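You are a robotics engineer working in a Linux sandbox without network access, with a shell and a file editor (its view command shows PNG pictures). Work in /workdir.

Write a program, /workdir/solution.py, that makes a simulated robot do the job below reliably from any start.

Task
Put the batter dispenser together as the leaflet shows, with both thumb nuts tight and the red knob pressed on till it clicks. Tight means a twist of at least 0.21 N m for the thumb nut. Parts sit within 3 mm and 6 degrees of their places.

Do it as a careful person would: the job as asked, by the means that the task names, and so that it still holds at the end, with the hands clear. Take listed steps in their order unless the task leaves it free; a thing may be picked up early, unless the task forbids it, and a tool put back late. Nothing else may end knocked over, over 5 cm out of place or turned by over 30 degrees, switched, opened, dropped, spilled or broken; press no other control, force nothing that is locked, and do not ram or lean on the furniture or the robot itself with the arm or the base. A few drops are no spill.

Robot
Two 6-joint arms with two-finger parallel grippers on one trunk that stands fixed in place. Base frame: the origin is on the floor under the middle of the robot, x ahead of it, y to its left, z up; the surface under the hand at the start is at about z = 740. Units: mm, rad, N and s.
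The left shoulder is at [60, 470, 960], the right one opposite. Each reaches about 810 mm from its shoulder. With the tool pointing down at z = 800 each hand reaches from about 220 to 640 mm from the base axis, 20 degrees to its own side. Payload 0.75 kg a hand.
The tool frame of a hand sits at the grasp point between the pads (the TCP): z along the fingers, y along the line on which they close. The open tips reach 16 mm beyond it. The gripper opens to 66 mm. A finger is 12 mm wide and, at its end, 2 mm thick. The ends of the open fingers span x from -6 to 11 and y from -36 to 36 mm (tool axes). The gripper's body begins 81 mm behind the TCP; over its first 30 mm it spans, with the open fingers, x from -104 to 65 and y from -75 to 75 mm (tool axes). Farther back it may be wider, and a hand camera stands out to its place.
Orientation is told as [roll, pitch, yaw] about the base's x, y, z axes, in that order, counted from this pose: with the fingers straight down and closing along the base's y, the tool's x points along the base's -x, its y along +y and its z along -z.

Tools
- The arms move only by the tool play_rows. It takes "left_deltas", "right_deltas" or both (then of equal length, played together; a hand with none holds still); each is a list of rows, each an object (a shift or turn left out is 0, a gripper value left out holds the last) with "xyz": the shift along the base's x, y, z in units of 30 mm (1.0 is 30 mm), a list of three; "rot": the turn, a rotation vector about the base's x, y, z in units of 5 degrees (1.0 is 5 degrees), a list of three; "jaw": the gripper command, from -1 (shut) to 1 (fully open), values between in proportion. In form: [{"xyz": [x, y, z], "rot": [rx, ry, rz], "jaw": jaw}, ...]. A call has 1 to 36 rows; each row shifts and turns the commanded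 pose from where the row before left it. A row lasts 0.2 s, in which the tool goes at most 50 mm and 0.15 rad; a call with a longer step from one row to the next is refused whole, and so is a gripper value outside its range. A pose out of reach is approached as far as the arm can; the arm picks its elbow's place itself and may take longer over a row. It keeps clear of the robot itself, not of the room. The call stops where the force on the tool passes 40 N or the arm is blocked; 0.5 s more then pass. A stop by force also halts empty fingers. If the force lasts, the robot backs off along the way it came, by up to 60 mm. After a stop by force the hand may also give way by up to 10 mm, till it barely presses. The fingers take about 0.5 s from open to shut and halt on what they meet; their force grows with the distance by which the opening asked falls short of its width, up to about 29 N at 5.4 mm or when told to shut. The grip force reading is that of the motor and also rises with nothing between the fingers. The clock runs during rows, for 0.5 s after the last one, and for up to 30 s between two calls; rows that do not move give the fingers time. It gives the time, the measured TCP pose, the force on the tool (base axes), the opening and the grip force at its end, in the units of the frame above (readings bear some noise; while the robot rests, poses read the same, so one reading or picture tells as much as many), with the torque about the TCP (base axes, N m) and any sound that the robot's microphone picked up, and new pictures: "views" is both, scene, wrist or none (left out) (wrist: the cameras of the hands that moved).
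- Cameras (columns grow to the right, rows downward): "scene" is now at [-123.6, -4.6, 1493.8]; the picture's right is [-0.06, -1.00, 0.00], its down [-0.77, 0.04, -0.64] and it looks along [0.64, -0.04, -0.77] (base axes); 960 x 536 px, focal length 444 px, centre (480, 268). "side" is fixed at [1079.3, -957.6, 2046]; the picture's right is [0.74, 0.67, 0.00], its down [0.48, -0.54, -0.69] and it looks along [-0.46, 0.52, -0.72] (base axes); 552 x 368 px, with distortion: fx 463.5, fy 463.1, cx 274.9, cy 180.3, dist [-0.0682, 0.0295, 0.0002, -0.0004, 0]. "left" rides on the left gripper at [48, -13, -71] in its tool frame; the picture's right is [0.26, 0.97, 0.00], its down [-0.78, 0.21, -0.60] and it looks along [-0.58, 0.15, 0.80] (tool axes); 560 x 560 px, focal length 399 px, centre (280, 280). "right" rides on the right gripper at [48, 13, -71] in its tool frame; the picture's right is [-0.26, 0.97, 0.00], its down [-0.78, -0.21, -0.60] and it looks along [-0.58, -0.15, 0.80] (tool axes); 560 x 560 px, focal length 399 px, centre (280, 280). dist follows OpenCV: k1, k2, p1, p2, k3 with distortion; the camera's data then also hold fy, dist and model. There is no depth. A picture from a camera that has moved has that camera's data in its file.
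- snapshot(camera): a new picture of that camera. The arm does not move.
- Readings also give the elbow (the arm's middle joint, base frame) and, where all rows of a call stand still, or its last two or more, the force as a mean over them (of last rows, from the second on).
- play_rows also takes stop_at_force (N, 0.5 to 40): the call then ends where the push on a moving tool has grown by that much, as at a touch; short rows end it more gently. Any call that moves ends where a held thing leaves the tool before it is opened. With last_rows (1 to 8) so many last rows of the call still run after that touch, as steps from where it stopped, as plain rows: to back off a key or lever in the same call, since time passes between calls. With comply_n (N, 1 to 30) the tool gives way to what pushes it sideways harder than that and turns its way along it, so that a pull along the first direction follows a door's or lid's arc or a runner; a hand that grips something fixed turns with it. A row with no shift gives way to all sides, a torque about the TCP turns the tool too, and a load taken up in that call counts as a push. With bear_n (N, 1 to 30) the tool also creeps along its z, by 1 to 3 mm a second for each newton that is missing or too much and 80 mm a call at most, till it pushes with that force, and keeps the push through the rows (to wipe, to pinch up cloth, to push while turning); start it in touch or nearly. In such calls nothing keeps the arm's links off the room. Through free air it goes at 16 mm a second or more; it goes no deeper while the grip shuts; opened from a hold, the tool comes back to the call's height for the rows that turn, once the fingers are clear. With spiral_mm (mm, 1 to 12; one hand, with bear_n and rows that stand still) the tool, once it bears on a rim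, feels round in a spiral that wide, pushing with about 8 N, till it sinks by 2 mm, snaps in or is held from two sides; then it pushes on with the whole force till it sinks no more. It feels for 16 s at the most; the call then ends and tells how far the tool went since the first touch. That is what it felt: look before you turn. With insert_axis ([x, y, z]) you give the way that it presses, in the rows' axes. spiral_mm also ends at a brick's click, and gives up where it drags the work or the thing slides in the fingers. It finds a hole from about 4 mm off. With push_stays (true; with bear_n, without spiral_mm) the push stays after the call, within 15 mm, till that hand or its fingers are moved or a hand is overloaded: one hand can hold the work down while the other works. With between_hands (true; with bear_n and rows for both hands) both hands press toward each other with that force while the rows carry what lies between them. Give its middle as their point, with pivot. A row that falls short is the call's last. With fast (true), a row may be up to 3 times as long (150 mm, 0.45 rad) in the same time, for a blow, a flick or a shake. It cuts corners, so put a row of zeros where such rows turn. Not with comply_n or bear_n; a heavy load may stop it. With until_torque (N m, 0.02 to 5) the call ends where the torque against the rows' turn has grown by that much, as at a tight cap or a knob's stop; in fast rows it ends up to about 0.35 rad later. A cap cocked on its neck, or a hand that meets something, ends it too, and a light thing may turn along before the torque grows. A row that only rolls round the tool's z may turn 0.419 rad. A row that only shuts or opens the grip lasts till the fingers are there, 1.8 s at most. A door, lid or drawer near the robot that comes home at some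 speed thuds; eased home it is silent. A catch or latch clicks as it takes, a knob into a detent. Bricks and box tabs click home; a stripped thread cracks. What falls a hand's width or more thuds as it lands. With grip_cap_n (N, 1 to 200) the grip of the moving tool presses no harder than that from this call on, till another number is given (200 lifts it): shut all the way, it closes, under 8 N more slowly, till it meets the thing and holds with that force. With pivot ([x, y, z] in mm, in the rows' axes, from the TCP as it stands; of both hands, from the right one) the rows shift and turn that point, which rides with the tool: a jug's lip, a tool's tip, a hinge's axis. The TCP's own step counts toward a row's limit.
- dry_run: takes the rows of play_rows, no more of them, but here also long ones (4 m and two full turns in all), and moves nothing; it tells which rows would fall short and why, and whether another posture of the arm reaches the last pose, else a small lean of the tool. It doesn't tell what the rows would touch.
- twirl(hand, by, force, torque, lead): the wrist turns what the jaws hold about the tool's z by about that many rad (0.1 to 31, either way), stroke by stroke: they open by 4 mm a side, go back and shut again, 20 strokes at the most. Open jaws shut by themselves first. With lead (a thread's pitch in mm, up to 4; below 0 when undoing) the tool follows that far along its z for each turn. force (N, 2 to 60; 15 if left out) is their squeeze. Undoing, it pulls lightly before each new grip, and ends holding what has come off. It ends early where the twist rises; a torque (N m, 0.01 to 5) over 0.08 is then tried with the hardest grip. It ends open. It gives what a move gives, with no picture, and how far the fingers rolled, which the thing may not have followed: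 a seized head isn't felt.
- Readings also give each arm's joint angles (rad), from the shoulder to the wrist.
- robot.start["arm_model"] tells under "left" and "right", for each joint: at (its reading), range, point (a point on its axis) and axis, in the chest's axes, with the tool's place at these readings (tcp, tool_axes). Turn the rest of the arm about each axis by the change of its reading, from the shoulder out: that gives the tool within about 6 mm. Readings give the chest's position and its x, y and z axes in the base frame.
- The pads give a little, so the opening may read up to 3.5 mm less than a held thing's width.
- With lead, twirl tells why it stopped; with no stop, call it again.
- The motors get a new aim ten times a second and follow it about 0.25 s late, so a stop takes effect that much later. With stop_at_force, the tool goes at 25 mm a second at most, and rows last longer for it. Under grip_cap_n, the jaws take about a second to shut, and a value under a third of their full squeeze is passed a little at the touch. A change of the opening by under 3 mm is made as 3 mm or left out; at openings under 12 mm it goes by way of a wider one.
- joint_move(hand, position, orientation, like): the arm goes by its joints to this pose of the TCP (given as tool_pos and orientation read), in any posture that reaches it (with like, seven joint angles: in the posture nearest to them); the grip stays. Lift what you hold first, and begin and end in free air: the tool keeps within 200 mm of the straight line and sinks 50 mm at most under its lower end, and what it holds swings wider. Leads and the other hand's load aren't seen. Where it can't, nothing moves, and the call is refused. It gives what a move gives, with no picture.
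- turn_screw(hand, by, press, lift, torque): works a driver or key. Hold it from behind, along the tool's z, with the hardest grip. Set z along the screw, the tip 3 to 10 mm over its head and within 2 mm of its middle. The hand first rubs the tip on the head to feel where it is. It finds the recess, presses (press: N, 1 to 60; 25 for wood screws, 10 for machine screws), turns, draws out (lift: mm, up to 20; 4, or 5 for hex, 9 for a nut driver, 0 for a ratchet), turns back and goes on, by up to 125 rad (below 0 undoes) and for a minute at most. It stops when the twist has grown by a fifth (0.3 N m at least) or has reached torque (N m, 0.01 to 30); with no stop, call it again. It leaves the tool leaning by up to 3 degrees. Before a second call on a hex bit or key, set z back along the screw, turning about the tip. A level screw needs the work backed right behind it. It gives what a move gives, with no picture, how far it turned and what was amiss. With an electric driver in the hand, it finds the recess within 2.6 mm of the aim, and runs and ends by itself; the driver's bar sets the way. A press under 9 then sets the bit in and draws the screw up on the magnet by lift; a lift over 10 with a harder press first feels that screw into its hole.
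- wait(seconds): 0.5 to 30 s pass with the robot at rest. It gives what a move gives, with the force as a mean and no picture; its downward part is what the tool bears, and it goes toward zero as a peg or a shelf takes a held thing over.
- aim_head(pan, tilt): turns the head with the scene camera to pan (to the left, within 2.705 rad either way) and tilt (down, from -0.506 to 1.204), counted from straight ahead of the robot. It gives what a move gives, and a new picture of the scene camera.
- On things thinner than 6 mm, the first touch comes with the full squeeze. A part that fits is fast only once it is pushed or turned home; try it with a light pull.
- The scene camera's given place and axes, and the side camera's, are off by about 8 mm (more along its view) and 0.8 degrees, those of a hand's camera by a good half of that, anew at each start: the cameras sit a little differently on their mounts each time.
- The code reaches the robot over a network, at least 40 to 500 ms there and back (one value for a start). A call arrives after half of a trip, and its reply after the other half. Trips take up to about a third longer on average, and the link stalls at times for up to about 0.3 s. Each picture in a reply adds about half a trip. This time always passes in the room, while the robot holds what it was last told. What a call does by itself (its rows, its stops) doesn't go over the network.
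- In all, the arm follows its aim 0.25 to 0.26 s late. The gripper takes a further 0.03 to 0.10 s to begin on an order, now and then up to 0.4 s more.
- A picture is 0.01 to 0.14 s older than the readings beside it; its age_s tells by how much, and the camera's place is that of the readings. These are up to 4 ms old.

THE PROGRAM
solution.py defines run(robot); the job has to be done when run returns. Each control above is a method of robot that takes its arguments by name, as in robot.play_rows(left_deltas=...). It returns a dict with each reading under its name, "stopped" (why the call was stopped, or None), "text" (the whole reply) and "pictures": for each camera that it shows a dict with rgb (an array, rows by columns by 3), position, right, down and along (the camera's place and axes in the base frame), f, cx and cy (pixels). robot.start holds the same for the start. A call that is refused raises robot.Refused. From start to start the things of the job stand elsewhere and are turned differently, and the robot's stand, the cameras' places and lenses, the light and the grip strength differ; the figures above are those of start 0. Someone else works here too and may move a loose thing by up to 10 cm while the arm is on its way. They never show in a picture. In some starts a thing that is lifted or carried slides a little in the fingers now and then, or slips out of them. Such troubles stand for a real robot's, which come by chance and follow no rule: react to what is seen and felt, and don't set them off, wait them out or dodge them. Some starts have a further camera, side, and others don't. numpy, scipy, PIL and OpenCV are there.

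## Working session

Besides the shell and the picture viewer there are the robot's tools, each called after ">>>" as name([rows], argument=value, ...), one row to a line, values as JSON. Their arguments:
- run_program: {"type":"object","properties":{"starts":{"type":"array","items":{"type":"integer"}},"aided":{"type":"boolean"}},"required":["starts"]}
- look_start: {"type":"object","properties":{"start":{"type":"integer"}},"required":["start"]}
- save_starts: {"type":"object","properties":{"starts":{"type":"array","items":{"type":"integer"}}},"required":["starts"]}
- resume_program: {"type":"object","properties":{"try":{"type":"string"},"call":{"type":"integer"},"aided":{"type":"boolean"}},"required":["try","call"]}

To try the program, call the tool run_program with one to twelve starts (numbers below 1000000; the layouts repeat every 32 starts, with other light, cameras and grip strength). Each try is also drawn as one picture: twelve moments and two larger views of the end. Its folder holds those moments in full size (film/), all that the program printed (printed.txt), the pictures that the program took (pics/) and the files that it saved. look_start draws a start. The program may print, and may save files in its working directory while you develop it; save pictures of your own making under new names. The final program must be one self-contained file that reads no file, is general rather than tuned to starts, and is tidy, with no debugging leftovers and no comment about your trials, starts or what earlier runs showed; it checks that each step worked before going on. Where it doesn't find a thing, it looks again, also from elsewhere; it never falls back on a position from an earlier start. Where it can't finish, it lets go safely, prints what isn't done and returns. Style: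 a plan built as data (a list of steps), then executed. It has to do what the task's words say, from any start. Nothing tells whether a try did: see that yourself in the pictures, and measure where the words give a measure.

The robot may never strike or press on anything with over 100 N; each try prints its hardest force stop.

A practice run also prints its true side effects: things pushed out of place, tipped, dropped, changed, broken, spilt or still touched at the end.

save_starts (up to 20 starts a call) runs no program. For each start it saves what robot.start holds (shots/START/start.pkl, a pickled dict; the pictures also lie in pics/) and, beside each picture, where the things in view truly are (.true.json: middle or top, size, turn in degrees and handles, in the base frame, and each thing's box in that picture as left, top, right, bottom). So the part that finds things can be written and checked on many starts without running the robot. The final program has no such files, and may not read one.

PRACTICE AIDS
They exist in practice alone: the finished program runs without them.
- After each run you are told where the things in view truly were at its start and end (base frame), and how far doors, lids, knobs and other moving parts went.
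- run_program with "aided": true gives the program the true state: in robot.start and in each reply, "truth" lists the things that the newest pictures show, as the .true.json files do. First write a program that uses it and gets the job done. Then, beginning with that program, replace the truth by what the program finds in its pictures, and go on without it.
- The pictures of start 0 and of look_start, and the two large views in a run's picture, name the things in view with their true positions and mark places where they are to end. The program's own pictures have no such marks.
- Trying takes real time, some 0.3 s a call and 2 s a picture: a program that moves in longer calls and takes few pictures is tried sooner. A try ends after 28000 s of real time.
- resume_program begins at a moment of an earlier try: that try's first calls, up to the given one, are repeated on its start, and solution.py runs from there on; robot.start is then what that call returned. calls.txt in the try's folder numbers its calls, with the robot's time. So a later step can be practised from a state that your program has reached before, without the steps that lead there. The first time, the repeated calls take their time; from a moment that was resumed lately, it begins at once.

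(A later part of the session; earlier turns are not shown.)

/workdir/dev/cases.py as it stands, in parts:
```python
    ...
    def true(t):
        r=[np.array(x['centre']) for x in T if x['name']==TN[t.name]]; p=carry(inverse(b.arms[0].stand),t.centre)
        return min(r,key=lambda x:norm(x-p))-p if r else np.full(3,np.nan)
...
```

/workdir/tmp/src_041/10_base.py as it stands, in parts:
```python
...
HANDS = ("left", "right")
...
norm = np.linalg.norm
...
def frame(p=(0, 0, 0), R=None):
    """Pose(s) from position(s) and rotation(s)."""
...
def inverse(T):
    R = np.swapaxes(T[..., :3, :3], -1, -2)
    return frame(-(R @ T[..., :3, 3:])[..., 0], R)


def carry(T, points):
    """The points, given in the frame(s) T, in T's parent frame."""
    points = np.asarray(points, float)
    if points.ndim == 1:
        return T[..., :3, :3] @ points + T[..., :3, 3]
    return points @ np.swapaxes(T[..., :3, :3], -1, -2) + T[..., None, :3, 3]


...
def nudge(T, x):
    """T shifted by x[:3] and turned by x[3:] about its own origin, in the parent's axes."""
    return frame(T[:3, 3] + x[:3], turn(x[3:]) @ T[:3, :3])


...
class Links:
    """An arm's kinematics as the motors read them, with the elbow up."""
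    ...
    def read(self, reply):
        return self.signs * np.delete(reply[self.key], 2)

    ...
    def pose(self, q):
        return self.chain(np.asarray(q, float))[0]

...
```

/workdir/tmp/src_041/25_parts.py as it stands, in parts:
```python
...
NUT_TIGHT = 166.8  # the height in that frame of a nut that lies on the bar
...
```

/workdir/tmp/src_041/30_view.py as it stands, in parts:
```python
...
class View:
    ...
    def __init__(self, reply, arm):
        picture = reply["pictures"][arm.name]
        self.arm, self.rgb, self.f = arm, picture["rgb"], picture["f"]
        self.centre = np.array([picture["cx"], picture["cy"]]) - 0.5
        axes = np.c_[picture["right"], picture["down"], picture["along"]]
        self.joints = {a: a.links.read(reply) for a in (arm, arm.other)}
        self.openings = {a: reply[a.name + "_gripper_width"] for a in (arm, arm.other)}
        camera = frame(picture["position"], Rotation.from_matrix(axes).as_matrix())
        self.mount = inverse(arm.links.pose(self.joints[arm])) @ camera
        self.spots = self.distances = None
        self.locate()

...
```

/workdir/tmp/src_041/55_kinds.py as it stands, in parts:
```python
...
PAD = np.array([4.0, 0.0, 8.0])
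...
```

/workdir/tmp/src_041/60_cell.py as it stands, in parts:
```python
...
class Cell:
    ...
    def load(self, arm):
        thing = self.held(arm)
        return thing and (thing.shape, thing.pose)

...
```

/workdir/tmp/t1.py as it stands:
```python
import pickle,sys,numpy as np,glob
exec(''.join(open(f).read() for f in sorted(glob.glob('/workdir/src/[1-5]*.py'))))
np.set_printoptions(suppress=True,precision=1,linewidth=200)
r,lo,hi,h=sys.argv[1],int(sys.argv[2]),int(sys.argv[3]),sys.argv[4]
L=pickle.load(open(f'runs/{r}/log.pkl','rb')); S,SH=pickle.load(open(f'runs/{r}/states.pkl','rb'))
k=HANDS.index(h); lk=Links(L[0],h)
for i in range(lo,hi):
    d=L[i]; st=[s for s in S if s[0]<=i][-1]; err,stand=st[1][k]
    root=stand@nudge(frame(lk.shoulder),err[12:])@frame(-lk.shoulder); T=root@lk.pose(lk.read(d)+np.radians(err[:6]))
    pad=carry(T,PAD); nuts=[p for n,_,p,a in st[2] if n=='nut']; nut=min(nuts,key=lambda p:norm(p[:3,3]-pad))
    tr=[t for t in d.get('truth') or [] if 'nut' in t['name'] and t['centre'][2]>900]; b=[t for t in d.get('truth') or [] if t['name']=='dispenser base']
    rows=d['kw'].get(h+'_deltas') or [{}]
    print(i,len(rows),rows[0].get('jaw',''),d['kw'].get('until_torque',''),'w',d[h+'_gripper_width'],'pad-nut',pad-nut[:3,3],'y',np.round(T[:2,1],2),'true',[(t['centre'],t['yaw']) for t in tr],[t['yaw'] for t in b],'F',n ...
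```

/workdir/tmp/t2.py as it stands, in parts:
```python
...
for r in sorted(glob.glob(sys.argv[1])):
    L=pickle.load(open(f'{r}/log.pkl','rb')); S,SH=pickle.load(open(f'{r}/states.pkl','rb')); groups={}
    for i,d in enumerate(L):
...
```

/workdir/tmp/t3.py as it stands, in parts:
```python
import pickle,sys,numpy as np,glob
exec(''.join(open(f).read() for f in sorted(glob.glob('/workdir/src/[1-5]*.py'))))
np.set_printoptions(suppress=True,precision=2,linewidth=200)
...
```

```bash
cd /workdir; cat > tmp/t5.py <<'E'
import re,glob,numpy as np,collections
n=collections.Counter()
for f in sorted(glob.glob('runs/*/notes.txt')):
    may=collections.defaultdict(list)
    for l in open(f):
        m=re.match(r'\[(\d+)\]\s+maybe (\w+) (\S+) (\S+) (\d+) \[(.*)\]',l)
        if m: may[m[1],m[2]].append((float(m[4]),int(m[5]),np.array(m[6].split(),float)))
        m=re.match(r'\[(\d+)\] found (\w+) (\S+) \[(.*)\]',l)
        if m and m[2] in('nut','knob','cup','post','rod','funnel'):
            p=np.array(m[4].split(),float); c=[x for x in may[m[1],m[2]] if np.linalg.norm(x[2][:3]-p[:3])<12]
            own=min(c,key=lambda x:np.abs(x[2]-p).sum())
            other=[x for x in c if abs(x[2][4]-p[4])>60]
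            n[m[2]]+=1
            if other:
                o=max(other,key=lambda x:(x[0]-.35)*x[1])
                r=(o[0]-.35)*o[1]/((own[0]-.35)*own[1])
                if r>0.85: print(f[5:-10],m[1],m[2],'own',own[0],own[1],own[2][2:].round(),'other',o[0],o[1],o[2][2:].round(),round(r,2))
print(n)
E
python3 tmp/t5.py | tail -70
```

```text
032_start30 68 knob own 0.9 467 [761.   0.   1.] other 0.78 736 [756.  -0. 178.] 1.23
032_start7 68 knob own 0.76 497 [757. -90.  22.] other 0.68 769 [752.   0. 155.] 1.25
033_start32 68 knob own 0.9 508 [753.  -0.   3.] other 0.76 673 [747.  -0. 180.] 0.99
033_start32 819 knob own 0.88 305 [752.  -0.   1.] other 0.77 466 [747.   0. 178.] 1.21
033_start32 825 knob own 0.92 305 [ 753. -135.    1.] other 0.74 464 [747.  -0. 179.] 1.04
033_start34 68 knob own 0.88 471 [ 752. -135.    2.] other 0.79 774 [746.  -0. 179.] 1.36
033_start35 68 knob own 0.9 508 [760.  -0.   0.] other 0.78 739 [755.   0. 178.] 1.14
033_start35 978 knob own 0.89 307 [753.   0.   0.] other 0.73 465 [747.  -0. 178.] 1.07
033_start35 1076 knob own 0.9 308 [752. -45.   0.] other 0.73 464 [747.  -0. 178.] 1.04
033_start36 68 knob own 0.93 482 [ 760. -135.    1.] other 0.8 746 [755.  -0. 178.] 1.2
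033_start39 68 knob own 0.84 505 [757.  -0.  18.] other 0.71 773 [752.   0. 156.] 1.12
033_start43 68 knob own 0.91 463 [753.   0.   1.] other 0.78 683 [747.   0. 180.] 1.13
033_start46 68 knob own 0.9 436 [753.  90.   3.] other 0.76 742 [747.  -0. 179.] 1.27
033_start51 68 knob own 0.94 507 [760.  -0.   1.] other 0.81 778 [755.  -0. 179.] 1.2
033_start57 68 knob own 0.91 500 [760.  -0.   0.] other 0.76 756 [756.   0. 178.] 1.11
033_start61 67 knob own 0.92 506 [752.  -0.   0.] other 0.8 784 [747.   0. 179.] 1.22
033_start61 78 knob own 0.87 308 [753.  -0.   1.] other 0.75 472 [748.  -0. 180.] 1.18
033_start61 83 knob own 0.9 305 [753.   0.   1.] other 0.73 464 [747.  -0. 180.] 1.05
033_start61 112 knob own 0.65 305 [753.  -0.  14.] other 0.54 464 [748.  -0. 179.] 0.96
034_start37 68 knob own 0.69 493 [758. 131.  40.] other 0.73 756 [754.  -0. 154.] 1.71
034_start38 66 knob own 0.88 490 [757.  -0.  18.] other 0.76 762 [751.   0. 159.] 1.2
034_start38 1060 knob own 0.58 304 [754.  -0.   1.] other 0.5 462 [748.  -0. 178.] 0.99
034_start40 68 knob own 0.79 455 [752. -45.   2.] other 0.69 712 [746.  -0. 178.] 1.21
034_start41 68 knob own 0.83 507 [756. -90.  19.] other 0.64 780 [750.   0. 164.] 0.93
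034_start42 68 knob own 0.89 507 [760.  -0.   2.] other 0.76 776 [755.  -0. 179.] 1.16
034_start45 68 knob own 0.91 475 [752.   0.   1.] other 0.75 745 [748.  -0. 179.] 1.12
034_start47 68 knob own 0.9 506 [761.  -0.   2.] other 0.78 776 [754.   0. 180.] 1.2
034_start68 68 knob own 0.91 474 [760.  -0.   1.] other 0.79 740 [755.  -0. 178.] 1.23
034_start78 68 knob own 0.82 454 [752.  -0.   2.] other 0.61 729 [747.   0. 176.] 0.89
034_start89 68 knob own 0.92 508 [760.  90.   1.] other 0.76 730 [755.   0. 177.] 1.03
035_start110 68 knob own 0.84 479 [754. 135.   2.] other 0.73 741 [747.  -0. 177.] 1.2
035_start48 68 knob own 0.9 509 [760.  -0.   1.] other 0.77 780 [755.   0. 178.] 1.17
035_start49 68 knob own 0.91 506 [752.   0.   1.] other 0.77 779 [747.  -0. 177.] 1.15
035_start50 68 knob own 0.88 485 [761. 180.   1.] other 0.78 774 [755.   0. 179.] 1.29
035_start52 68 knob own 0.88 477 [752.   0.   1.] other 0.73 745 [747.   0. 178.] 1.12
035_start53 68 knob own 0.86 510 [756.   0.  18.] other 0.78 775 [751.   0. 161.] 1.28
035_start55 67 knob own 0.93 509 [760.  -0.   1.] other 0.79 741 [755.  -0. 179.] 1.1
035_start56 68 knob own 0.92 475 [760. -90.   1.] other 0.79 736 [755.   0. 179.] 1.2
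035_start58 68 knob own 0.89 550 [756. -47.  22.] other 0.74 710 [751.  -2. 160.] 0.93
035_start60 68 knob own 0.9 509 [752.  -0.   2.] other 0.78 730 [746.  -0. 179.] 1.12
035_start63 68 knob own 0.88 509 [757.   0.  27.] other 0.75 784 [752.   0. 152.] 1.16
036_start121 68 knob own 0.93 510 [760.   0.   0.] other 0.8 749 [755.   0. 178.] 1.14
036_start142 68 knob own 0.89 479 [753.  -0.   1.] other 0.77 733 [747.   0. 179.] 1.19
036_start33 67 knob own 0.87 478 [752.  -0.   1.] other 0.75 734 [747.  -0. 178.] 1.18
036_start44 68 knob own 0.89 511 [761.  -0.   0.] other 0.75 788 [756.   0. 178.] 1.14
036_start54 68 knob own 0.88 509 [757.   0.  26.] other 0.77 780 [753.  -0. 150.] 1.21
036_start62 68 knob own 0.91 466 [761.   0.   1.] other 0.79 733 [755.  -0. 178.] 1.24
036_start64 68 knob own 0.9 504 [753.  -0.   1.] other 0.75 773 [748.  -0. 179.] 1.12
036_start64 844 knob own 0.9 304 [752.  -0.   0.] other 0.76 465 [747.  -0. 178.] 1.14
036_start64 850 knob own 0.81 310 [752.   0.   2.] other 0.68 464 [747.  -0. 178.] 1.07
036_start67 68 knob own 0.94 477 [ 760. -135.    0.] other 0.82 742 [755.   0. 179.] 1.24
036_start82 68 knob own 0.86 443 [760. 180.   1.] other 0.74 752 [755.  -0. 178.] 1.3
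036_start87 69 knob own 0.93 511 [760.  -0.   1.] other 0.78 722 [755.  -0. 178.] 1.05
036_start90 68 knob own 0.87 546 [757. -47.  22.] other 0.71 709 [752.  -2. 159.] 0.9
036_start91 68 knob own 0.91 512 [760.  -0.   1.] other 0.78 725 [755.   0. 178.] 1.09
041_start121 67 knob own 0.93 477 [761.  90.   1.] other 0.77 751 [755.   0. 178.] 1.14
041_start202 68 knob own 0.9 509 [760.  -0.   1.] other 0.77 775 [755.  -0. 179.] 1.16
041_start37 68 knob own 0.64 486 [758. 129.  38.] other 0.61 708 [750.   0. 170.] 1.31
041_start48 68 knob own 0.92 509 [761.  90.   2.] other 0.79 780 [756.   0. 179.] 1.18
041_start52 68 knob own 0.88 472 [752.  -0.   1.] other 0.73 741 [747.   0. 178.] 1.13
041_start53 68 knob own 0.85 507 [756.  -0.  19.] other 0.78 775 [751.  -0. 161.] 1.31
041_start60 68 knob own 0.91 506 [752. 180.   0.] other 0.77 734 [747.  -0. 179.] 1.09
041_start60 438 nut own 0.73 539 [751. 156.  34.] other 0.78 730 [756.  -3. 147.] 1.53
041_start60 447 nut own 0.71 537 [751.  -2.  34.] other 0.74 760 [755.  -2. 146.] 1.53
041_start60 713 nut own 0.72 547 [754.   0.   2.] other 0.73 760 [759.  -0. 180.] 1.43
041_start62 68 knob own 0.9 471 [761.   0.   1.] other 0.79 737 [755.  -0. 178.] 1.25
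041_start63 68 knob own 0.88 509 [757.   0.  28.] other 0.73 783 [752.   0. 152.] 1.1
041_start78 68 knob own 0.82 441 [752.  45.   3.] other 0.65 728 [747.  -0. 179.] 1.05
041_start87 69 knob own 0.94 465 [760.  90.   1.] other 0.79 731 [754.  -0. 179.] 1.17
Counter({'post': 163, 'nut': 148, 'knob': 75, 'cup': 70, 'funnel': 67, 'rod': 63})
```

```bash
cd /workdir; python3 - <<'E'
import glob,json,collections
c=collections.Counter()
for f in glob.glob('shots/*/pics/*scene*.true.json')+glob.glob('shots/*/*scene*.true.json'):
    d=json.load(open(f)); d=d if isinstance(d,list) else d.get('things',d)
    for t in d:
        if any(k in t['name'] for k in('nut','knob')): c[t['name'],round(t.get('tilt',0)/10)*10]+=1
print(sorted(c.items()))
E
grep -n "knob" runs/041_start37/notes.txt | head -24 | cut -c1-150; cat tmp/t4.py; python3 tmp/t4.py 'runs/041_start78' 'runs/041_start60'
```

```text
[(('lift knob', 0), 24), (('lift knob', 20), 4), (('lift knob', 30), 2), (('thumb nut', 0), 61), (('thumb nut', 40), 2), (('thumb nut', 90), 1)]
22:[68]    maybe knob 0.62 0.54 772 [ 278.1  -327.89  750.77    0.09  171.62]
23:[68]    maybe knob 0.54 0.61 708 [ 267.45 -170.98  750.32    0.33  169.8 ]
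24:[68]    maybe knob 0.69 0.43 652 [ 263.76 -168.47  754.24  -98.84   88.65]
25:[68]    maybe knob 0.63 0.44 737 [ 279.54 -327.24  754.59   77.42   82.23]
26:[68]    maybe knob 0.7 0.64 486 [ 268.63 -167.67  757.67  129.36   38.21]
27:[68]    maybe knob 0.69 0.66 507 [ 279.13 -327.07  754.99  136.45   24.99]
28:[68]    maybe knob 0.64 0.63 506 [ 279.03 -328.12  753.29   -0.07    4.69]
29:[68]    maybe knob 0.62 0.6 506 [ 266.12 -170.67  754.83    0.25    9.55]
43:[68] found knob 0.64 [ 268.63 -167.67  757.67  129.36   38.21]
46:[75]    maybe knob 0.58 0.44 463 [ 268.47 -170.19  751.82    2.02  159.16]
47:[75]    maybe knob 0.63 0.58 472 [ 269.15 -168.76  752.97   90.2   150.73]
48:[75]    maybe knob 0.67 0.47 361 [ 268.99 -166.5   754.71  163.81   90.8 ]
49:[75]    maybe knob 0.71 0.82 302 [ 266.78 -169.    757.82  -90.47   25.85]
50:[75]    maybe knob 0.53 0.78 301 [ 266.86 -169.23  757.52   -0.18   24.22]
51:[75] found knob 0.82 [ 266.78 -169.    757.82  -90.47   25.85]
52:[75] sought knob [ 268.63 -167.67  757.67] 3 True
64:[75] room knob 2.08 2.26
531:[899] carry knob right 2.28 [-0.   -1.02 20.89] 20.0
532:[903] refit knob 2.0 [-0.09 -0.52  0.99  0.28 -0.94  0.15] 0.85 101
533:[906] gripped knob 28.1 [-0.88 -0.45  1.51 -0.2   0.05  0.12]
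534:[908] refit knob 1.0 [-0.73 -0.4  -1.01  0.15 -0.32 -0.06] 0.61 66
540:[916] refit knob 10.0 [-0.4  -0.11  1.13  2.85  6.39 -1.37] 0.71 222
547:[924] refit knob 1.0 [ 0.65 -1.18 -0.56  0.32 -0.87 -0.09] 0.68 193
556:[934] refit knob 1.7 [ 0.16 -0.72  1.03  1.24 -1.47 -0.54] 0.68 248
import pickle,sys,re,numpy as np,glob
for r in sorted(glob.glob(sys.argv[1])):
    L=pickle.load(open(f'{r}/log.pkl','rb')); out=[]; head=''
    def truth(i,h):
        p=np.array(L[i][h+'_tool_pos'])
        for d in L[i::-1]:
            T=d.get('truth') or []
            n=[t for t in T if 'nut' in t['name'] and np.linalg.norm(np.array(t['centre'])-p)<50]; b=[t for t in T if t['name']=='dispenser base']
            if n: return int(n[0]['yaw']),b and int(b[0]['yaw'])
    for l in open(f'{r}/notes.txt'):
        m=re.match(r'\[(\d+)\] (\S+) ?(.*)',l)
        if not m: continue
        i,w,rest=int(m[1]),m[2],m[3].split()
        if w=='stroke': h=rest[0]; head=f'{r[-3:]} {h[0]} lean{float(rest[2]):.0f}'; start=truth(i,h); out=[]; first=True; i0=i
        if w=='EXTRA': out.append('|' if rest[0]!='200' else '||')
        if w=='pull':
            if first: j=next(j for j in range(i0,i) if L[j]['kw'].get('grip_cap_n')==28); y0,b0=truth(j,h); prev=y0; first=False; F=L[j][h+'_finger_force']
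            y,b=truth(i,h); out.append(f"{(prev-y+90)%360-90}:{float(rest[0]):.2f}"); prev=y
        if w=='TIGHT': print(head,f'F{F:.0f}',' '.join(out).replace('| ','|').replace('0.','.'),rest[0][0],'base',b0 and b and (b-b0+180)%360-180)
t78 l lean20 F25 17:.03 1:.02 0:.02 F base 0
t78 l lean20 F26 1:.04 1:.17 1:.04 8:.39 28:.26 |1:.18 |0:.28 ||1:.38 ||0:.34 T base 0
t78 l lean10 F26 1:.31 1:.22 1:.07 0:.02 0:.03 F base -1
t78 l lean10 F25 1:.27 1:.37 4:.18 |0:.24 |1:.31 ||0:-.04 ||2:.33 T base -1
```

```bash
cd /workdir; grep -n "stroke\|turn \|pull\|open\|TIGHT\|sits nut\|TROUBLE\|DONE set the .* nut" runs/041_start78/notes.txt | cut -d: -f2- | cut -c1-110 | awk '/DONE set the first thumb/{p=1} p' | head -64
```

```text
[604] DONE set the first thumb nut on
[604] stroke left 9 30.0
[610] turn 119.38 1.68 0.21 
[615] turn 119.33 1.81 0.11 
[620] turn 119.33 1.31 0.14 
[626] turn 119.59 1.7 0.17 
[631] turn 119.52 2.41 0.22 
[636] turn 119.44 1.19 0.12 
[641] turn 119.23 2.81 0.15 
[647] turn 119.8 2.39 0.07 
[652] turn 119.64 1.99 0.07 
[658] turn 119.34 2.02 0.21 
[666] sits nut True [-0.35  0.98 -3.58  1.23  0.12  0.  ]
[666] stroke left 9 30.0
[672] turn 119.67 1.59 0.09 
[678] turn 119.41 1.71 0.21 
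[685] turn 118.89 0.75 0.26 
[692] turn 120.03 1.44 0.02 
[697] turn 118.99 0.84 0.18 
[702] turn 119.95 1.0 0.07 
[707] turn 119.21 1.3 0.13 
[712] turn 118.31 2.4 0.29 
[718] turn 8.04 2.08 0.0 stopped in row 4 (left hand): the torque grew by the amount 
[727] sits nut True [ 0.47  0.88 -6.18  0.22  1.08 -0.04]
[727] stroke left 4 20.0
[734] open 0.05
[735] pull 0.03 0.06 0.03
[735] turn 44.76 1.02 0.03 
[741] open -0.05
[742] pull 0.02 0.07 0.05
[742] turn 44.98 1.9 0.05 
[748] open 0.03
[749] pull 0.02 0.06 0.03
[749] turn 44.97 1.7 0.03 
[751] TIGHT False
[755] sits nut True [-0.31  0.2  -6.24  1.41  0.13  0.  ]
[755] stroke left 9 30.0
[761] turn 118.54 1.1 0.35 
[766] turn 0.56 1.65 0.05 stopped in row 3 (left hand): the torque grew by the amount 
[775] sits nut True [ 0.4  -0.06 -6.56 -0.73  0.81  0.07]
[775] stroke left 4 20.0
[782] open 0.01
[783] pull 0.04 0.09 0.05
[783] turn 44.68 1.37 0.05 
[789] open 0.01
[790] pull 0.17 0.14 -0.04
[790] turn 45.03 1.5 -0.04 
[796] open -0.06
[797] pull 0.04 0.07 0.03
[797] turn 44.84 1.9 0.03 
[804] open 0.07
[805] pull 0.39 0.3 -0.08
[805] turn 45.25 1.44 -0.08 
[811] open 0.06
[812] pull 0.26 0.32 0.07
[812] turn 44.68 2.65 0.07 
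[819] open 0.05
[820] pull 0.18 0.25 0.07
[820] turn 44.62 2.22 0.07 
[827] open 0.08
[828] pull 0.28 0.23 -0.05
[828] turn 44.88 1.92 -0.05 
[834] open 0.0
[835] pull 0.38 0.31 -0.07
```

```bash
cd /workdir; python3 tmp/t1.py 041_start78 728 815 left | awk '{$1=$1};1' | cut -c1-190; python3 tmp/see.py 041_start78 727-780:nut:35
```

```text
728 1 w 43.5 pad-nut [-0.9 -0.6 54.7] y [-0.5 0.9] true [([570.0, 139.0, 915.0], -81.0)] [-138.0] F [ 4.5 -4.1 1.1]
729 14 0.33333333333333326 w 43.5 pad-nut [-12.2 0.2 40.7] y [0.1 1. ] true [([570.0, 139.0, 915.0], -81.0)] [-138.0] F [ 5.4 -4.2 0.9]
730 1 w 43.5 pad-nut [-12. -0.3 40.5] y [0.1 1. ] true [([570.0, 139.0, 915.0], -81.0)] [-138.0] F [ 5.4 -4.2 0.9]
731 9 w 43.5 pad-nut [-0.5 -0.6 16. ] y [0.1 1. ] true [([570.0, 139.0, 915.0], -81.0)] [-138.0] F [-4.7 3.4 -1.3]
732 7 -1.0 w 26.2 pad-nut [ 0.5 0.3 13.5] y [0.1 1. ] true [([571.0, 138.0, 915.0], -81.0)] [-138.0] F [-0.5 1.2 -1.5]
733 22 w 26.4 pad-nut [ 0.6 1.3 13.3] y [0.8 0.7] true [([572.0, 137.0, 915.0], -100.0)] [-138.0] F [11.3 -8.8 3.9]
734 3 0.030303030303030276 w 33.4 pad-nut [ 0.8 1. 11.4] y [0.8 0.7] true [([570.0, 139.0, 915.0], -98.0)] [-138.0] F [15.3 -9.9 3.6]
735 7 -1.0 w 26.4 pad-nut [-0.5 0.9 11. ] y [0.8 0.7] true [([569.0, 139.0, 915.0], -98.0)] [-138.0] F [-0.5 0.1 1. ]
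736 3 0.33333333333333326 w 44.5 pad-nut [ 0.1 2.8 12. ] y [0.8 0.7] true [([570.0, 139.0, 915.0], -98.0)] [-138.0] F [-7.2 5. -3.9]
737 15 w 44.5 pad-nut [-0.4 0.3 14.8] y [0.1 1. ] true [([570.0, 139.0, 915.0], -98.0)] [-138.0] F [-1.6 0.4 0.3]
738 4 w 44.5 pad-nut [-0.8 -0.6 11.8] y [0.1 1. ] true [([570.0, 139.0, 915.0], -98.0)] [-138.0] F [-2. 1.4 -1.8]
739 7 -1.0 w 26.8 pad-nut [-0.8 0.8 13.1] y [0.1 1. ] true [([570.0, 138.0, 915.0], -99.0)] [-138.0] F [-10.7 6.7 -0.1]
740 22 w 26.6 pad-nut [-0.2 2. 12. ] y [0.7 0.7] true [([571.0, 138.0, 915.0], -100.0)] [-138.0] F [ 0.7 0.1 -0.5]
741 3 0.030303030303030276 w 33.6 pad-nut [-0.2 1.2 12.3] y [0.8 0.7] true [([570.0, 138.0, 915.0], -99.0)] [-138.0] F [ 6.1 -3.1 0.3]
742 7 -1.0 w 26.4 pad-nut [-1. 1.6 12.6] y [0.8 0.7] true [([569.0, 139.0, 915.0], -99.0)] [-138.0] F [ 2.7 -1.8 0.5]
743 3 0.33333333333333326 w 44.5 pad-nut [-0.5 1.7 12.7] y [0.8 0.7] true [([570.0, 139.0, 915.0], -99.0)] [-138.0] F [ 3.3 -1.4 0.3]
744 15 w 44.5 pad-nut [-0.1 1.2 14.2] y [0.1 1. ] true [([570.0, 139.0, 915.0], -99.0)] [-138.0] F [ 5.8 -4. 1.6]
745 5 w 44.5 pad-nut [-0.7 -0.6 13.4] y [0.1 1. ] true [([570.0, 139.0, 915.0], -99.0)] [-138.0] F [ 0.4 -0.8 -0.8]
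746 7 -1.0 w 27.0 pad-nut [-0.6 0.2 13.9] y [0.1 1. ] true [([571.0, 138.0, 915.0], -99.0)] [-138.0] F [-4.1 2.8 0.2]
747 22 w 26.6 pad-nut [ 0.4 1.2 13.3] y [0.8 0.7] true [([572.0, 137.0, 915.0], -101.0)] [-138.0] F [12.1 -7.9 3.6]
748 3 0.030303030303030276 w 33.6 pad-nut [-0.5 1.6 13.1] y [0.8 0.7] true [([570.0, 139.0, 915.0], -99.0)] [-138.0] F [-6.6 4.6 -3.4]
749 7 -1.0 w 26.4 pad-nut [-0.5 1.6 13.1] y [0.8 0.7] true [([570.0, 139.0, 915.0], -99.0)] [-138.0] F [ 2.6 -2.4 0.4]
750 3 0.33333333333333326 w 44.5 pad-nut [-0.4 0.1 14.1] y [0.8 0.7] true [([570.0, 139.0, 915.0], -99.0)] [-138.0] F [-1.5 1.2 -0.1]
751 15 w 44.5 pad-nut [-0.3 0. 14.4] y [0.1 1. ] true [([570.0, 138.0, 915.0], -99.0)] [-138.0] F [-0.9 0.5 -0.4]
752 12 w 44.5 pad-nut [-1. 0.5 62.3] y [0.1 1. ] true [([570.0, 138.0, 915.0], -99.0)] [-138.0] F [ 0. -0.3 -0.4]
753 1 w 44.5 pad-nut [-1. 0.5 62.3] y [0.1 1. ] true [([570.0, 138.0, 915.0], -99.0)] [-138.0] F [ 0. -0.3 -0.4]
754 1 w 44.5 pad-nut [-1.6 0.4 61.5] y [0.1 1. ] true [([570.0, 138.0, 915.0], -99.0)] [-138.0] F [-0.3 -0.1 -0.7]
755 1 w 44.5 pad-nut [-1.5 0.7 60.9] y [0.1 1. ] true [([570.0, 138.0, 915.0], -99.0)] [-138.0] F [-0.3 -0.1 -0.7]
756 1 w 44.5 pad-nut [-1.3 0.5 61.7] y [0.1 1. ] true [([570.0, 138.0, 915.0], -99.0)] [-138.0] F [-6.2 6. -2.8]
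757 13 0.33333333333333326 w 44.5 pad-nut [-14.9 -6.8 37.5] y [-0.4 0.9] true [([570.0, 138.0, 915.0], -99.0)] [-138.0] F [ 7.9 -7.9 2.4]
758 1 w 44.5 pad-nut [-15.2 -6.9 37.7] y [-0.4 0.9] true [([570.0, 138.0, 915.0], -99.0)] [-138.0] F [ 7.9 -7.9 2.4]
759 9 w 44.5 pad-nut [-1.6 0.3 11.5] y [-0.4 0.9] true [([570.0, 138.0, 915.0], -99.0)] [-138.0] F [-6.7 7.1 -2.3]
760 7 -1.0 w 26.8 pad-nut [-0. -0.5 13.5] y [-0.4 0.9] true [([572.0, 137.0, 915.0], -100.0)] [-138.0] F [10.5 -9.8 3.4]
761 30 0.14 w 26.4 pad-nut [ 0.2 -1.1 14.5] y [ 1. -0.] true [([571.0, 138.0, 915.0], -102.0)] [-138.0] F [-0.9 -0.6 -0.1]
762 3 0.33333333333333326 w 43.5 pad-nut [ 0.4 -0.8 14.3] y [ 1. -0.1] true [([570.0, 139.0, 915.0], -100.0)] [-138.0] F [-1. 0.1 -1.2]
763 29 w 43.5 pad-nut [-0.6 -1.3 15.8] y [-0.4 0.9] true [([570.0, 139.0, 915.0], -100.0)] [-138.0] F [ 4. -4.5 1.4]
764 5 w 43.5 pad-nut [-1. -0.3 14.6] y [-0.4 0.9] true [([570.0, 139.0, 915.0], -100.0)] [-138.0] F [-9.2 8.8 -2.1]
765 7 -1.0 w 26.8 pad-nut [-0.9 -0.8 15.4] y [-0.4 0.9] true [([571.0, 137.0, 915.0], -100.0)] [-138.0] F [-10.7 9.6 0.7]
766 30 0.14 w 26.8 pad-nut [-0.8 1.5 15.8] y [-0.4 0.9] true [([570.0, 138.0, 916.0], -100.0)] [-138.0] F [-13.9 12.8 -0.3]
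767 3 0.33333333333333326 w 43.9 pad-nut [-1.1 0.6 16.3] y [-0.4 0.9] true [([570.0, 139.0, 915.0], -100.0)] [-138.0] F [-9.6 10.5 -3.7]
768 7 w 43.9 pad-nut [-0.4 -1.3 13.5] y [-0.4 0.9] true [([570.0, 139.0, 915.0], -100.0)] [-138.0] F [ 5.4 -6.2 3.3]
769 17 w 43.9 pad-nut [-0.5 -1.7 55.7] y [-0.4 0.9] true [([570.0, 139.0, 915.0], -100.0)] [-138.0] F [ 9.8 -9.1 3.2]
770 1 w 43.9 pad-nut [-0.5 -1.7 55.7] y [-0.4 0.9] true [([570.0, 139.0, 915.0], -100.0)] [-138.0] F [ 9.8 -9.1 3.2]
771 1 w 43.9 pad-nut [-0.5 -1.8 56.3] y [-0.4 0.9] true [([570.0, 139.0, 915.0], -100.0)] [-138.0] F [ 5.2 -5.7 1.7]
772 1 w 43.9 pad-nut [-0.5 -1.8 56.3] y [-0.4 0.9] true [([570.0, 139.0, 915.0], -100.0)] [-138.0] F [ 5.2 -5.7 1.7]
773 1 w 43.9 pad-nut [-0.5 -1.3 55.8] y [-0.4 0.9] true [([570.0, 139.0, 915.0], -100.0)] [-138.0] F [ 4.8 -4.4 1.1]
774 1 w 43.9 pad-nut [-0.3 -1.5 55.9] y [-0.4 0.9] true [([570.0, 139.0, 915.0], -100.0)] [-138.0] F [ 3.7 -3.5 -0.2]
775 1 w 43.9 pad-nut [-0.2 -1.3 55.5] y [-0.4 0.9] true [([570.0, 139.0, 915.0], -100.0)] [-138.0] F [ 3.7 -3.5 -0.2]
776 1 w 43.9 pad-nut [-1.1 -2.2 56.1] y [-0.4 0.9] true [([570.0, 139.0, 915.0], -100.0)] [-138.0] F [ 1.2 -2.1 0.4]
777 14 0.33333333333333326 w 43.9 pad-nut [-11.7 0.5 37.5] y [0.1 1. ] true [([570.0, 139.0, 915.0], -100.0)] [-138.0] F [ 1.3 -0.6 -2.6]
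778 1 w 43.9 pad-nut [-11.1 0.5 37.9] y [0.1 1. ] true [([570.0, 139.0, 915.0], -100.0)] [-138.0] F [ 1.3 -0.6 -2.6]
779 8 w 43.9 pad-nut [-0.7 0.1 15.4] y [0.1 1. ] true [([570.0, 139.0, 915.0], -100.0)] [-138.0] F [ 4.5 -4.1 2.1]
780 7 -1.0 w 26.8 pad-nut [ 0.2 -0.1 16. ] y [0.1 1. ] true [([572.0, 137.0, 915.0], -100.0)] [-138.0] F [ 3.4 -3.2 1.8]
781 22 w 26.8 pad-nut [ 0.4 2.1 16.3] y [0.7 0.7] true [([571.0, 138.0, 915.0], -103.0)] [-138.0] F [ 1.1 -0.1 0.1]
782 3 0.030303030303030276 w 33.8 pad-nut [ 0.4 2.1 16.3] y [0.8 0.7] true [([570.0, 139.0, 915.0], -102.0)] [-138.0] F [-1.9 1.3 -0.3]
783 7 -1.0 w 26.8 pad-nut [-0.1 1.4 16.2] y [0.8 0.7] true [([570.0, 139.0, 915.0], -101.0)] [-138.0] F [0.7 0.4 0.6]
784 3 0.33333333333333326 w 43.7 pad-nut [-0.3 1.1 16.3] y [0.8 0.7] true [([570.0, 139.0, 915.0], -101.0)] [-138.0] F [-0.3 1.2 -0.6]
785 15 w 43.7 pad-nut [-0.1 2.3 14.2] y [0.1 1. ] true [([570.0, 139.0, 915.0], -101.0)] [-138.0] F [ 5.6 -4.4 1.1]
786 5 w 43.7 pad-nut [-0.9 0.1 14.9] y [0.1 1. ] true [([570.0, 139.0, 915.0], -101.0)] [-138.0] F [-1.1 1.9 0.7]
787 7 -1.0 w 26.8 pad-nut [ 0.5 0.1 14.4] y [0.1 1. ] true [([571.0, 137.0, 915.0], -102.0)] [-138.0] F [11. -7.4 3.6]
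788 22 w 26.8 pad-nut [ 0.6 1.9 14.6] y [0.7 0.7] true [([571.0, 138.0, 915.0], -103.0)] [-138.0] F [-8.5 5.1 -0.1]
789 3 0.030303030303030276 w 33.8 pad-nut [ 0.4 0.5 14.8] y [0.8 0.7] true [([570.0, 138.0, 915.0], -102.0)] [-138.0] F [ 8.9 -5.5 1.4]
790 7 -1.0 w 26.8 pad-nut [ 0.9 1.2 14.8] y [0.8 0.7] true [([570.0, 139.0, 915.0], -102.0)] [-138.0] F [-3.2 2.5 0.5]
791 3 0.33333333333333326 w 43.7 pad-nut [ 0.5 1.4 14.7] y [0.8 0.7] true [([570.0, 139.0, 915.0], -102.0)] [-138.0] F [-3.3 1.7 -0.9]
792 15 w 43.7 pad-nut [-0.5 -0.8 13.7] y [0.1 1. ] true [([570.0, 139.0, 915.0], -102.0)] [-138.0] F [ 4.2 -2.2 -0.6]
793 5 w 43.7 pad-nut [-1.5 -0.6 11.6] y [0.1 1. ] true [([570.0, 139.0, 915.0], -102.0)] [-138.0] F [ 4.6 -3.6 -2.2]
794 7 -1.0 w 26.8 pad-nut [-0.3 0.4 13. ] y [0.1 1. ] true [([571.0, 137.0, 915.0], -102.0)] [-138.0] F [ 13.3 -10.9 2.5]
795 22 w 26.8 pad-nut [-0.1 2.8 13.1] y [0.7 0.7] true [([571.0, 138.0, 915.0], -104.0)] [-138.0] F [-8.1 4.2 0.1]
796 3 0.030303030303030276 w 33.8 pad-nut [ 0.2 1.9 14.8] y [0.8 0.7] true [([570.0, 138.0, 915.0], -103.0)] [-138.0] F [-8.2 5. -3.8]
797 7 -1.0 w 26.8 pad-nut [ 0.3 1.9 16. ] y [0.8 0.7] true [([570.0, 138.0, 915.0], -103.0)] [-138.0] F [ 5.3 -2.6 1.3]
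798 3 0.33333333333333326 w 43.7 pad-nut [-0.4 0.9 15.4] y [0.8 0.7] true [([570.0, 138.0, 915.0], -103.0)] [-138.0] F [ 4.8 -3.5 0.7]
799 15 w 43.7 pad-nut [-0.5 -0.3 16.5] y [0.1 1. ] true [([570.0, 138.0, 915.0], -102.0)] [-138.0] F [ 9.6 -7.5 1.3]
800 5 w 43.7 pad-nut [-0.4 0.7 18. ] y [0.1 1. ] true [([570.0, 138.0, 915.0], -102.0)] [-138.0] F [-1.6 0.6 0.7]
801 5 w 43.7 pad-nut [-1.1 -0. 13. ] y [0.1 1. ] true [([570.0, 138.0, 915.0], -102.0)] [-138.0] F [-8.8 5.8 -2.1]
802 7 -1.0 w 26.8 pad-nut [-0.4 0.9 13.1] y [0.1 1. ] true [([571.0, 138.0, 915.0], -103.0)] [-138.0] F [-8.1 6. -0.1]
803 22 w 26.8 pad-nut [ 1.3 1.9 12.7] y [0.7 0.7] true [([571.0, 137.0, 915.0], -112.0)] [-138.0] F [-3.6 2.1 -0.3]
804 3 0.030303030303030276 w 33.8 pad-nut [ 0.7 1.4 12.6] y [0.8 0.7] true [([570.0, 139.0, 915.0], -111.0)] [-138.0] F [-2.3 2. -1.9]
805 7 -1.0 w 27.0 pad-nut [ 1.4 0.2 13.3] y [0.8 0.7] true [([571.0, 138.0, 915.0], -111.0)] [-138.0] F [ 2.3 -1. 0. ]
806 3 0.33333333333333326 w 43.9 pad-nut [ 1.3 0. 13.4] y [0.8 0.7] true [([570.0, 139.0, 915.0], -111.0)] [-138.0] F [ 2.4 -1.6 -1.2]
807 15 w 43.9 pad-nut [ 0.7 0.5 12.4] y [0.1 1. ] true [([570.0, 139.0, 915.0], -111.0)] [-138.0] F [10.3 -7.6 2.1]
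808 5 w 43.9 pad-nut [-0.7 -0.1 12.6] y [0.1 1. ] true [([570.0, 139.0, 915.0], -111.0)] [-138.0] F [ 8.9 -6.9 -0.4]
809 7 -1.0 w 26.2 pad-nut [-1. 1.7 12.4] y [0.1 1. ] true [([570.0, 138.0, 915.0], -111.0)] [-138.0] F [ 8.4 -4.3 -0.8]
810 22 w 27.0 pad-nut [-0.6 2.6 12.1] y [0.7 0.7] true [([571.0, 137.0, 915.0], -141.0)] [-138.0] F [ 1.3 -0.8 -0.1]
811 3 0.030303030303030276 w 33.8 pad-nut [-0.5 2.6 12.1] y [0.8 0.7] true [([570.0, 139.0, 915.0], -139.0)] [-138.0] F [ 0.2 -0.1 -1.4]
812 7 -1.0 w 27.0 pad-nut [-0.5 2.6 12.1] y [0.8 0.7] true [([570.0, 139.0, 915.0], -139.0)] [-138.0] F [ 0.5 -0.4 -0.3]
813 3 0.33333333333333326 w 43.9 pad-nut [-0.5 2.6 12.7] y [0.8 0.7] true [([570.0, 139.0, 915.0], -139.0)] [-138.0] F [ 0.4 -0.1 -0.9]
814 15 w 43.9 pad-nut [-1.1 -1.5 13.5] y [0.1 1. ] true [([570.0, 139.0, 915.0], -139.0)] [-138.0] F [11.5 -9.6 2. ]
```

```bash
cd /workdir; cat > tmp/t6.py <<'E'
import pickle,sys,re,numpy as np,glob
exec(''.join(open(f).read() for f in sorted(glob.glob('/workdir/src/[1-5]*.py'))))
np.set_printoptions(suppress=True,precision=1,linewidth=200)
rows=[]
for r in sorted(glob.glob(sys.argv[1])):
    L=pickle.load(open(f'{r}/log.pkl','rb')); S,SH=pickle.load(open(f'{r}/states.pkl','rb'))
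    LK={h:Links(L[0],h) for h in HANDS}
    def tool(i,h):
        k=HANDS.index(h); lk=LK[h]; st=[s for s in S if s[0]<=i][-1]; err,stand=st[1][k]
        root=stand@nudge(frame(lk.shoulder),err[12:])@frame(-lk.shoulder); T=root@lk.pose(lk.read(L[i])+np.radians(err[:6]))
        pad=carry(T,PAD); nut=min([p for n,_,p,a in st[2] if n=='nut'],key=lambda p:norm(p[:3,3]-pad))
        base=[p for n,_,p,a in st[2] if n=='base'][0]
        return T,nut,base
    def truth(i,h):
        p=np.array(L[i][h+'_tool_pos'])
        for d in L[i::-1]:
            n=[t for t in d.get('truth') or [] if 'nut' in t['name'] and np.linalg.norm(np.array(t['centre'])-p)<50]
            if n: return n[0]
    seq=[]
    def flush():
        cum=np.cumsum([s['adv'] for s in seq][::-1])[::-1]
        for s,c in zip(seq,cum): s['rem']=c; rows.append(s)
        seq.clear()
    for l in open(f'{r}/notes.txt'):
        m=re.match(r'\[(\d+)\] (\S+) ?(.*)',l)
        if not m: continue
        i,w,rest=int(m[1]),m[2],m[3].split()
        if w=='stroke': h=rest[0]; lean=float(rest[2]); n=int(rest[1])
        if w=='DONE' and rest[0]=='tighten': flush()
        if w=='turn':
            j=max(j for j in range(i-6,i+1) if len(L[j]['kw'].get(h+'_deltas') or [])>10 and L[j][h+'_gripper_width']<30)
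            g=max(k for k in range(j-3,j) if L[k]['kw'].get('grip_cap_n'))
            T0,nut,base=tool(g,h); T1,_,_=tool(j,h)
            e=i+1; adv=(truth(g-1,h)['yaw']-truth(e,h)['yaw']+90)%360-90
            mid=carry(nut,(0,0,11.4))
            seq.append(dict(r=r[5:],i=j,h=h[0],lean=lean,n=n,turn=float(rest[0]),adv=adv,a=carry(inverse(T0),mid),b=carry(inverse(T1),mid),
                 dz=inverse(base)[2]@nut[:,3]-NUT_TIGHT,w=L[j][h+'_gripper_width'],F=np.array(L[j][h+'_force']),ff=L[j][h+'_finger_force'],sign=np.sign(T0[2,0])))
    flush()
pickle.dump(rows,open('tmp/t6.pkl','wb'))
for s in rows:
    if s['rem']>22 and s['turn']>30 and s['rem']<110: print(s['r'][-3:],s['i'],s['h'],int(s['lean']*s['sign']),'turn %3.0f adv %3.0f rem %3.0f'%(s['turn'],s['adv'],s['rem']),s['a'],s['b'],'dz %.1f'%s['dz'],s['w'],'LOW' if s['adv']<min(s['turn'],s['rem'])-18 else '')
E
python3 tmp/t6.py 'runs/041_*'
```

```text
121 850 r -10 turn  45 adv  30 rem  34 [ 3.7 -0.2  9.5] [ 2.6 -1.1 10.1] dz -0.2 26.9 
202 608 r -30 turn  45 adv  32 rem  39 [ 4.3 -0.7  9.7] [ 3.8 -0.  10.5] dz -0.7 26.6 
202 830 r 0 turn  45 adv  26 rem  34 [ 4.4 -0.8 10.2] [ 3.6 -0.6  9.9] dz -0.0 26.8 
t37 806 r -10 turn  43 adv  20 rem  29 [3.6 0.4 8.1] [ 2.6 -0.8  8.8] dz -0.7 26.5 
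t48 563 r -40 turn  89 adv  62 rem  68 [ 0.6 -0.4  7.4] [ 1.1 -0.1  7.9] dz 0.3 26.5 
t48 807 r -20 turn  45 adv  19 rem  27 [3.1 0.3 9.7] [ 3.7  0.2 10. ] dz -0.2 26.5 
t52 774 l -40 turn  45 adv  43 rem  78 [ 3.1  1.6 12. ] [5.1 2.1 9.5] dz 0.5 26.2 
t52 793 r -40 turn  45 adv  17 rem  29 [ 5.7  0.3 11.4] [ 4.7 -0.7 11.6] dz -0.0 26.5 
t52 1032 r -30 turn 103 adv  93 rem 109 [4.1 0.5 9.2] [3.9 0.3 8.3] dz 0.7 26.5 
t53 530 l 0 turn  45 adv  17 rem  25 [ 3.4 -1.  12.7] [ 2.3 -0.9 11.8] dz 0.4 26.3 
t53 752 l -10 turn  45 adv  12 rem  24 [ 3.8  0.  12.8] [ 3.4 -1.  12.5] dz -0.0 26.6 
t59 784 r -40 turn  44 adv  24 rem  66 [ 4.1 -1.2 10. ] [ 4.  -1.   9.8] dz 0.4 26.3 LOW
t59 791 r -40 turn  44 adv   5 rem  42 [ 3.5 -1.1  8.8] [ 3.1 -0.1  9.8] dz 0.4 26.3 LOW
t59 798 r -40 turn  45 adv   4 rem  37 [ 3.7 -1.6  9.7] [ 3.1  0.2 10.1] dz 0.3 26.6 LOW
t59 805 r -40 turn  45 adv   1 rem  33 [ 7.1 -1.3 11.3] [8.7 4.  9.1] dz 0.2 25.9 LOW
t59 812 r -40 turn  45 adv   1 rem  32 [ 3.4 -0.6 10.4] [ 4.4  0.5 10.1] dz 0.1 26.6 LOW
t59 820 r -40 turn  44 adv   1 rem  31 [ 3.9 -0.8 10.1] [4.4 1.3 9.9] dz 0.0 26.6 LOW
t59 827 r -40 turn  45 adv   1 rem  30 [ 2.7 -1.2  9.1] [2.3 0.3 8.3] dz 0.0 27.0 LOW
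t59 834 r -40 turn  45 adv   1 rem  29 [ 4.9 -0.3 10.9] [ 4.6  0.7 10.2] dz 0.0 27.0 LOW
t59 841 r -40 turn  44 adv   1 rem  28 [ 6.1 -1.  10.6] [7.5 3.5 9.3] dz 0.0 26.3 LOW
t59 874 r -40 turn  45 adv  12 rem  27 [ 3.1 -2.  10.8] [ 3.1  0.2 11.5] dz -0.2 26.6 
t60 601 r -10 turn  30 adv  30 rem  81 [1.9 0.8 9. ] [ 2.1 -0.4  8.7] dz 0.5 26.5 
t60 613 r -10 turn  45 adv  22 rem  51 [3.  0.5 9.7] [3.8 0.4 9. ] dz 0.1 26.3 LOW
t60 621 r -10 turn  45 adv   8 rem  29 [ 3.6 -0.8 11.7] [ 5.5 -0.1 10.7] dz 0.1 26.5 LOW
t62 576 r -30 turn  45 adv  27 rem  34 [ 4.  -0.8 10.5] [ 3.1 -1.4 10.2] dz -0.3 26.9 
t62 783 r 0 turn  62 adv  62 rem  92 [ 4.2 -0.2 10. ] [ 3.9 -0.6 10.6] dz 0.0 26.4 
t62 795 r 0 turn  45 adv  22 rem  30 [ 4.1 -0.2 11.1] [ 4.5 -1.5 11.4] dz 0.1 26.6 
t63 658 l -10 turn  45 adv  29 rem  38 [ 4.9 -2.   9.6] [ 3.1 -2.7 10.4] dz -0.0 26.6 
t63 863 r 0 turn  45 adv  31 rem  39 [3.9 0.  8.6] [3.5 1.6 8.7] dz 0.6 27.0 
t78 733 l -20 turn  45 adv  17 rem  61 [ 5.1 -0.3  9.9] [ 4.  -1.3 10. ] dz 0.2 26.4 LOW
t78 740 l -20 turn  45 adv   1 rem  44 [ 3.8 -0.7  9.9] [ 2.7 -1.2  9.1] dz 0.2 26.6 LOW
t78 747 l -20 turn  45 adv   0 rem  43 [ 4.2 -0.2 10.6] [ 4.1 -1.1 10. ] dz 0.1 26.6 LOW
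t78 761 l -30 turn 119 adv   1 rem  43 [ 4.8  0.4 10. ] [ 6.5 -0.2 10.1] dz -0.2 26.4 LOW
t78 781 l -20 turn  45 adv   1 rem  42 [ 5.8  0.1 12.3] [ 4.5 -1.6 13. ] dz -0.4 26.8 LOW
t78 788 l -20 turn  45 adv   1 rem  41 [ 5.6 -0.1 10.6] [ 4.1 -1.7 11.4] dz -0.5 26.8 LOW
t78 795 l -20 turn  45 adv   1 rem  40 [ 4.3 -0.4  9.6] [ 2.5 -1.8 10.3] dz -0.5 26.8 LOW
t78 803 l -20 turn  45 adv   9 rem  39 [ 4.2 -0.9  9.8] [ 4.  -2.2  9.4] dz -0.5 26.8 LOW
t78 810 l -20 turn  45 adv  28 rem  30 [ 3.3 -1.6  9.3] [ 2.1 -1.3  9.5] dz -0.5 27.0 
t78 1004 l -20 turn 121 adv  35 rem  47 [4.2 0.3 9.5] [10.2  3.4  6.8] dz 0.0 25.3 
t87 585 r 0 turn  45 adv  18 rem  28 [ 3.7  0.2 12.7] [ 7.7 -0.2 12.9] dz -0.2 26.7 
t87 801 r 0 turn  45 adv  25 rem  28 [ 3.7 -0.2 11.2] [ 5.5 -0.1 11. ] dz -0.3 26.9 
```

```bash
cd /workdir; ls dev tmp | head -120; ls runs/040*; cat mk.sh; tail -60 runs/040*/solution.py 2>/dev/null | cut -c1-260
```

```text
dev:
arm0.py
arm1.py
basic.py
cases.py
cases2.py
e1.py
e10.py
e11.py
e12.py
e13.py
e2.py
e20.py
e21.py
e22.py
e23.py
e24.py
e25.py
e26.py
e27.py
e28.py
e3.py
e30.py
e4.py
e5.py
e6.py
e7.py
e8.py
e9.py
geo.py
kin.py
lineups.py
o.py
off.py
replay.py
stub.py
tail.py
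tail_old.py
vis.py
x0.py

tmp:
T.pkl
a.py
a.txt
a1.py
a2.py
arm_model.pkl
b.py
b.txt
b2.py
c1.py
c1.txt
c2.py
c2.txt
c2_a_035_start110.pkl
c2_a_035_start48.pkl
c2_a_035_start49.pkl
c2_a_035_start50.pkl
c2_a_035_start52.pkl
c2_a_035_start53.pkl
c2_a_035_start55.pkl
c2_a_035_start56.pkl
c2_a_035_start59.pkl
c2_a_035_start60.pkl
c2_a_035_start63.pkl
c2_b_035_start110.pkl
c2_b_035_start48.pkl
c2_b_035_start49.pkl
c2_b_035_start50.pkl
c2_b_035_start52.pkl
c2_b_035_start53.pkl
c2_b_035_start55.pkl
c2_b_035_start56.pkl
c2_b_035_start59.pkl
c2_b_035_start60.pkl
c2_b_035_start63.pkl
c3.py
c4.py
cal1.pkl
cal_006_start1.pkl
cal_006_start22.pkl
cams.py
cams5.pkl
cams5b.pkl
cases_034_start37.pkl
cases_034_start38.pkl
cases_034_start40.pkl
cases_034_start41.pkl
cases_034_start42.pkl
cases_034_start45.pkl
cases_034_start47.pkl
cases_034_start68.pkl
cases_034_start78.pkl
cases_034_start89.pkl
cl.py
d0.py
dr.py
e.py
e1.py
e2.py
e3.py
e4.py
e5.py
ed.py
endtruth.py
f1.py
f2.py
f3.py
f4.py
f5.py
final_try.py
fing.py
fingers.pkl
g1.py
g2.py
g3.py
j.py
j1.py
j2.py
calls.txt
film
film.png
pics
printed.txt
solution.py
cat src/*.py dev/tail.py $1 > solution.py
import numpy as np
def run(robot):
    s=robot.start
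    hand=min(('left','right'),key=lambda h:abs(s[h+'_gripper_width']-44))
    p=np.array(s[hand+'_tool_pos']); key=hand+'_deltas'; R=[s]
    def true():
        T=robot.snapshot(camera=hand).get('truth',[])
        near=lambda n,r:next((int(t['yaw']) for t in T if n in t['name'] and np.linalg.norm((np.array(t['centre'])-p)[:2])<r),None)
        return near('nut',40),near('post',40),near('dispenser base',120)
    def rows(rs):
        y=R[-1][hand+'_orientation'][2]
        R.append(robot.play_rows(**{key:rs},pivot=[-4*np.cos(y),-4*np.sin(y),0])); return R[-1]
    def tz(): return np.mean([robot.wait(seconds=0.5)[hand+'_wrist_torque'][2] for _ in range(6)])
    def jaw(j): robot.play_rows(**{key:[{'jaw':j},{},{}]})
    air=[]
    for k in range(6): rows([{'rot':[0,0,-0.25]}]*3); air.append(round(tz(),3))
    print('air cw',air); air=[]
    for k in range(6): rows([{'rot':[0,0,0.25]}]*3); air.append(round(tz(),3))
    print('air ccw',air)
    jaw(-1); rows([{'rot':[0,0,-0.5]}]*18); jaw(0.333); rows([{'rot':[0,0,0.5]}]*18); jaw(-1); out=[]
    for k in range(27):
        r=rows([{'rot':[0,0,-0.25]}]*3)
        out.append(f"{np.degrees(r[hand+'_orientation'][2]):.0f}/{tz():.3f}/{true()}".replace(' ','')+(r.get('heard') or ''))
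    print(' '.join(out)); jaw(0.333); print('let go',true())
```

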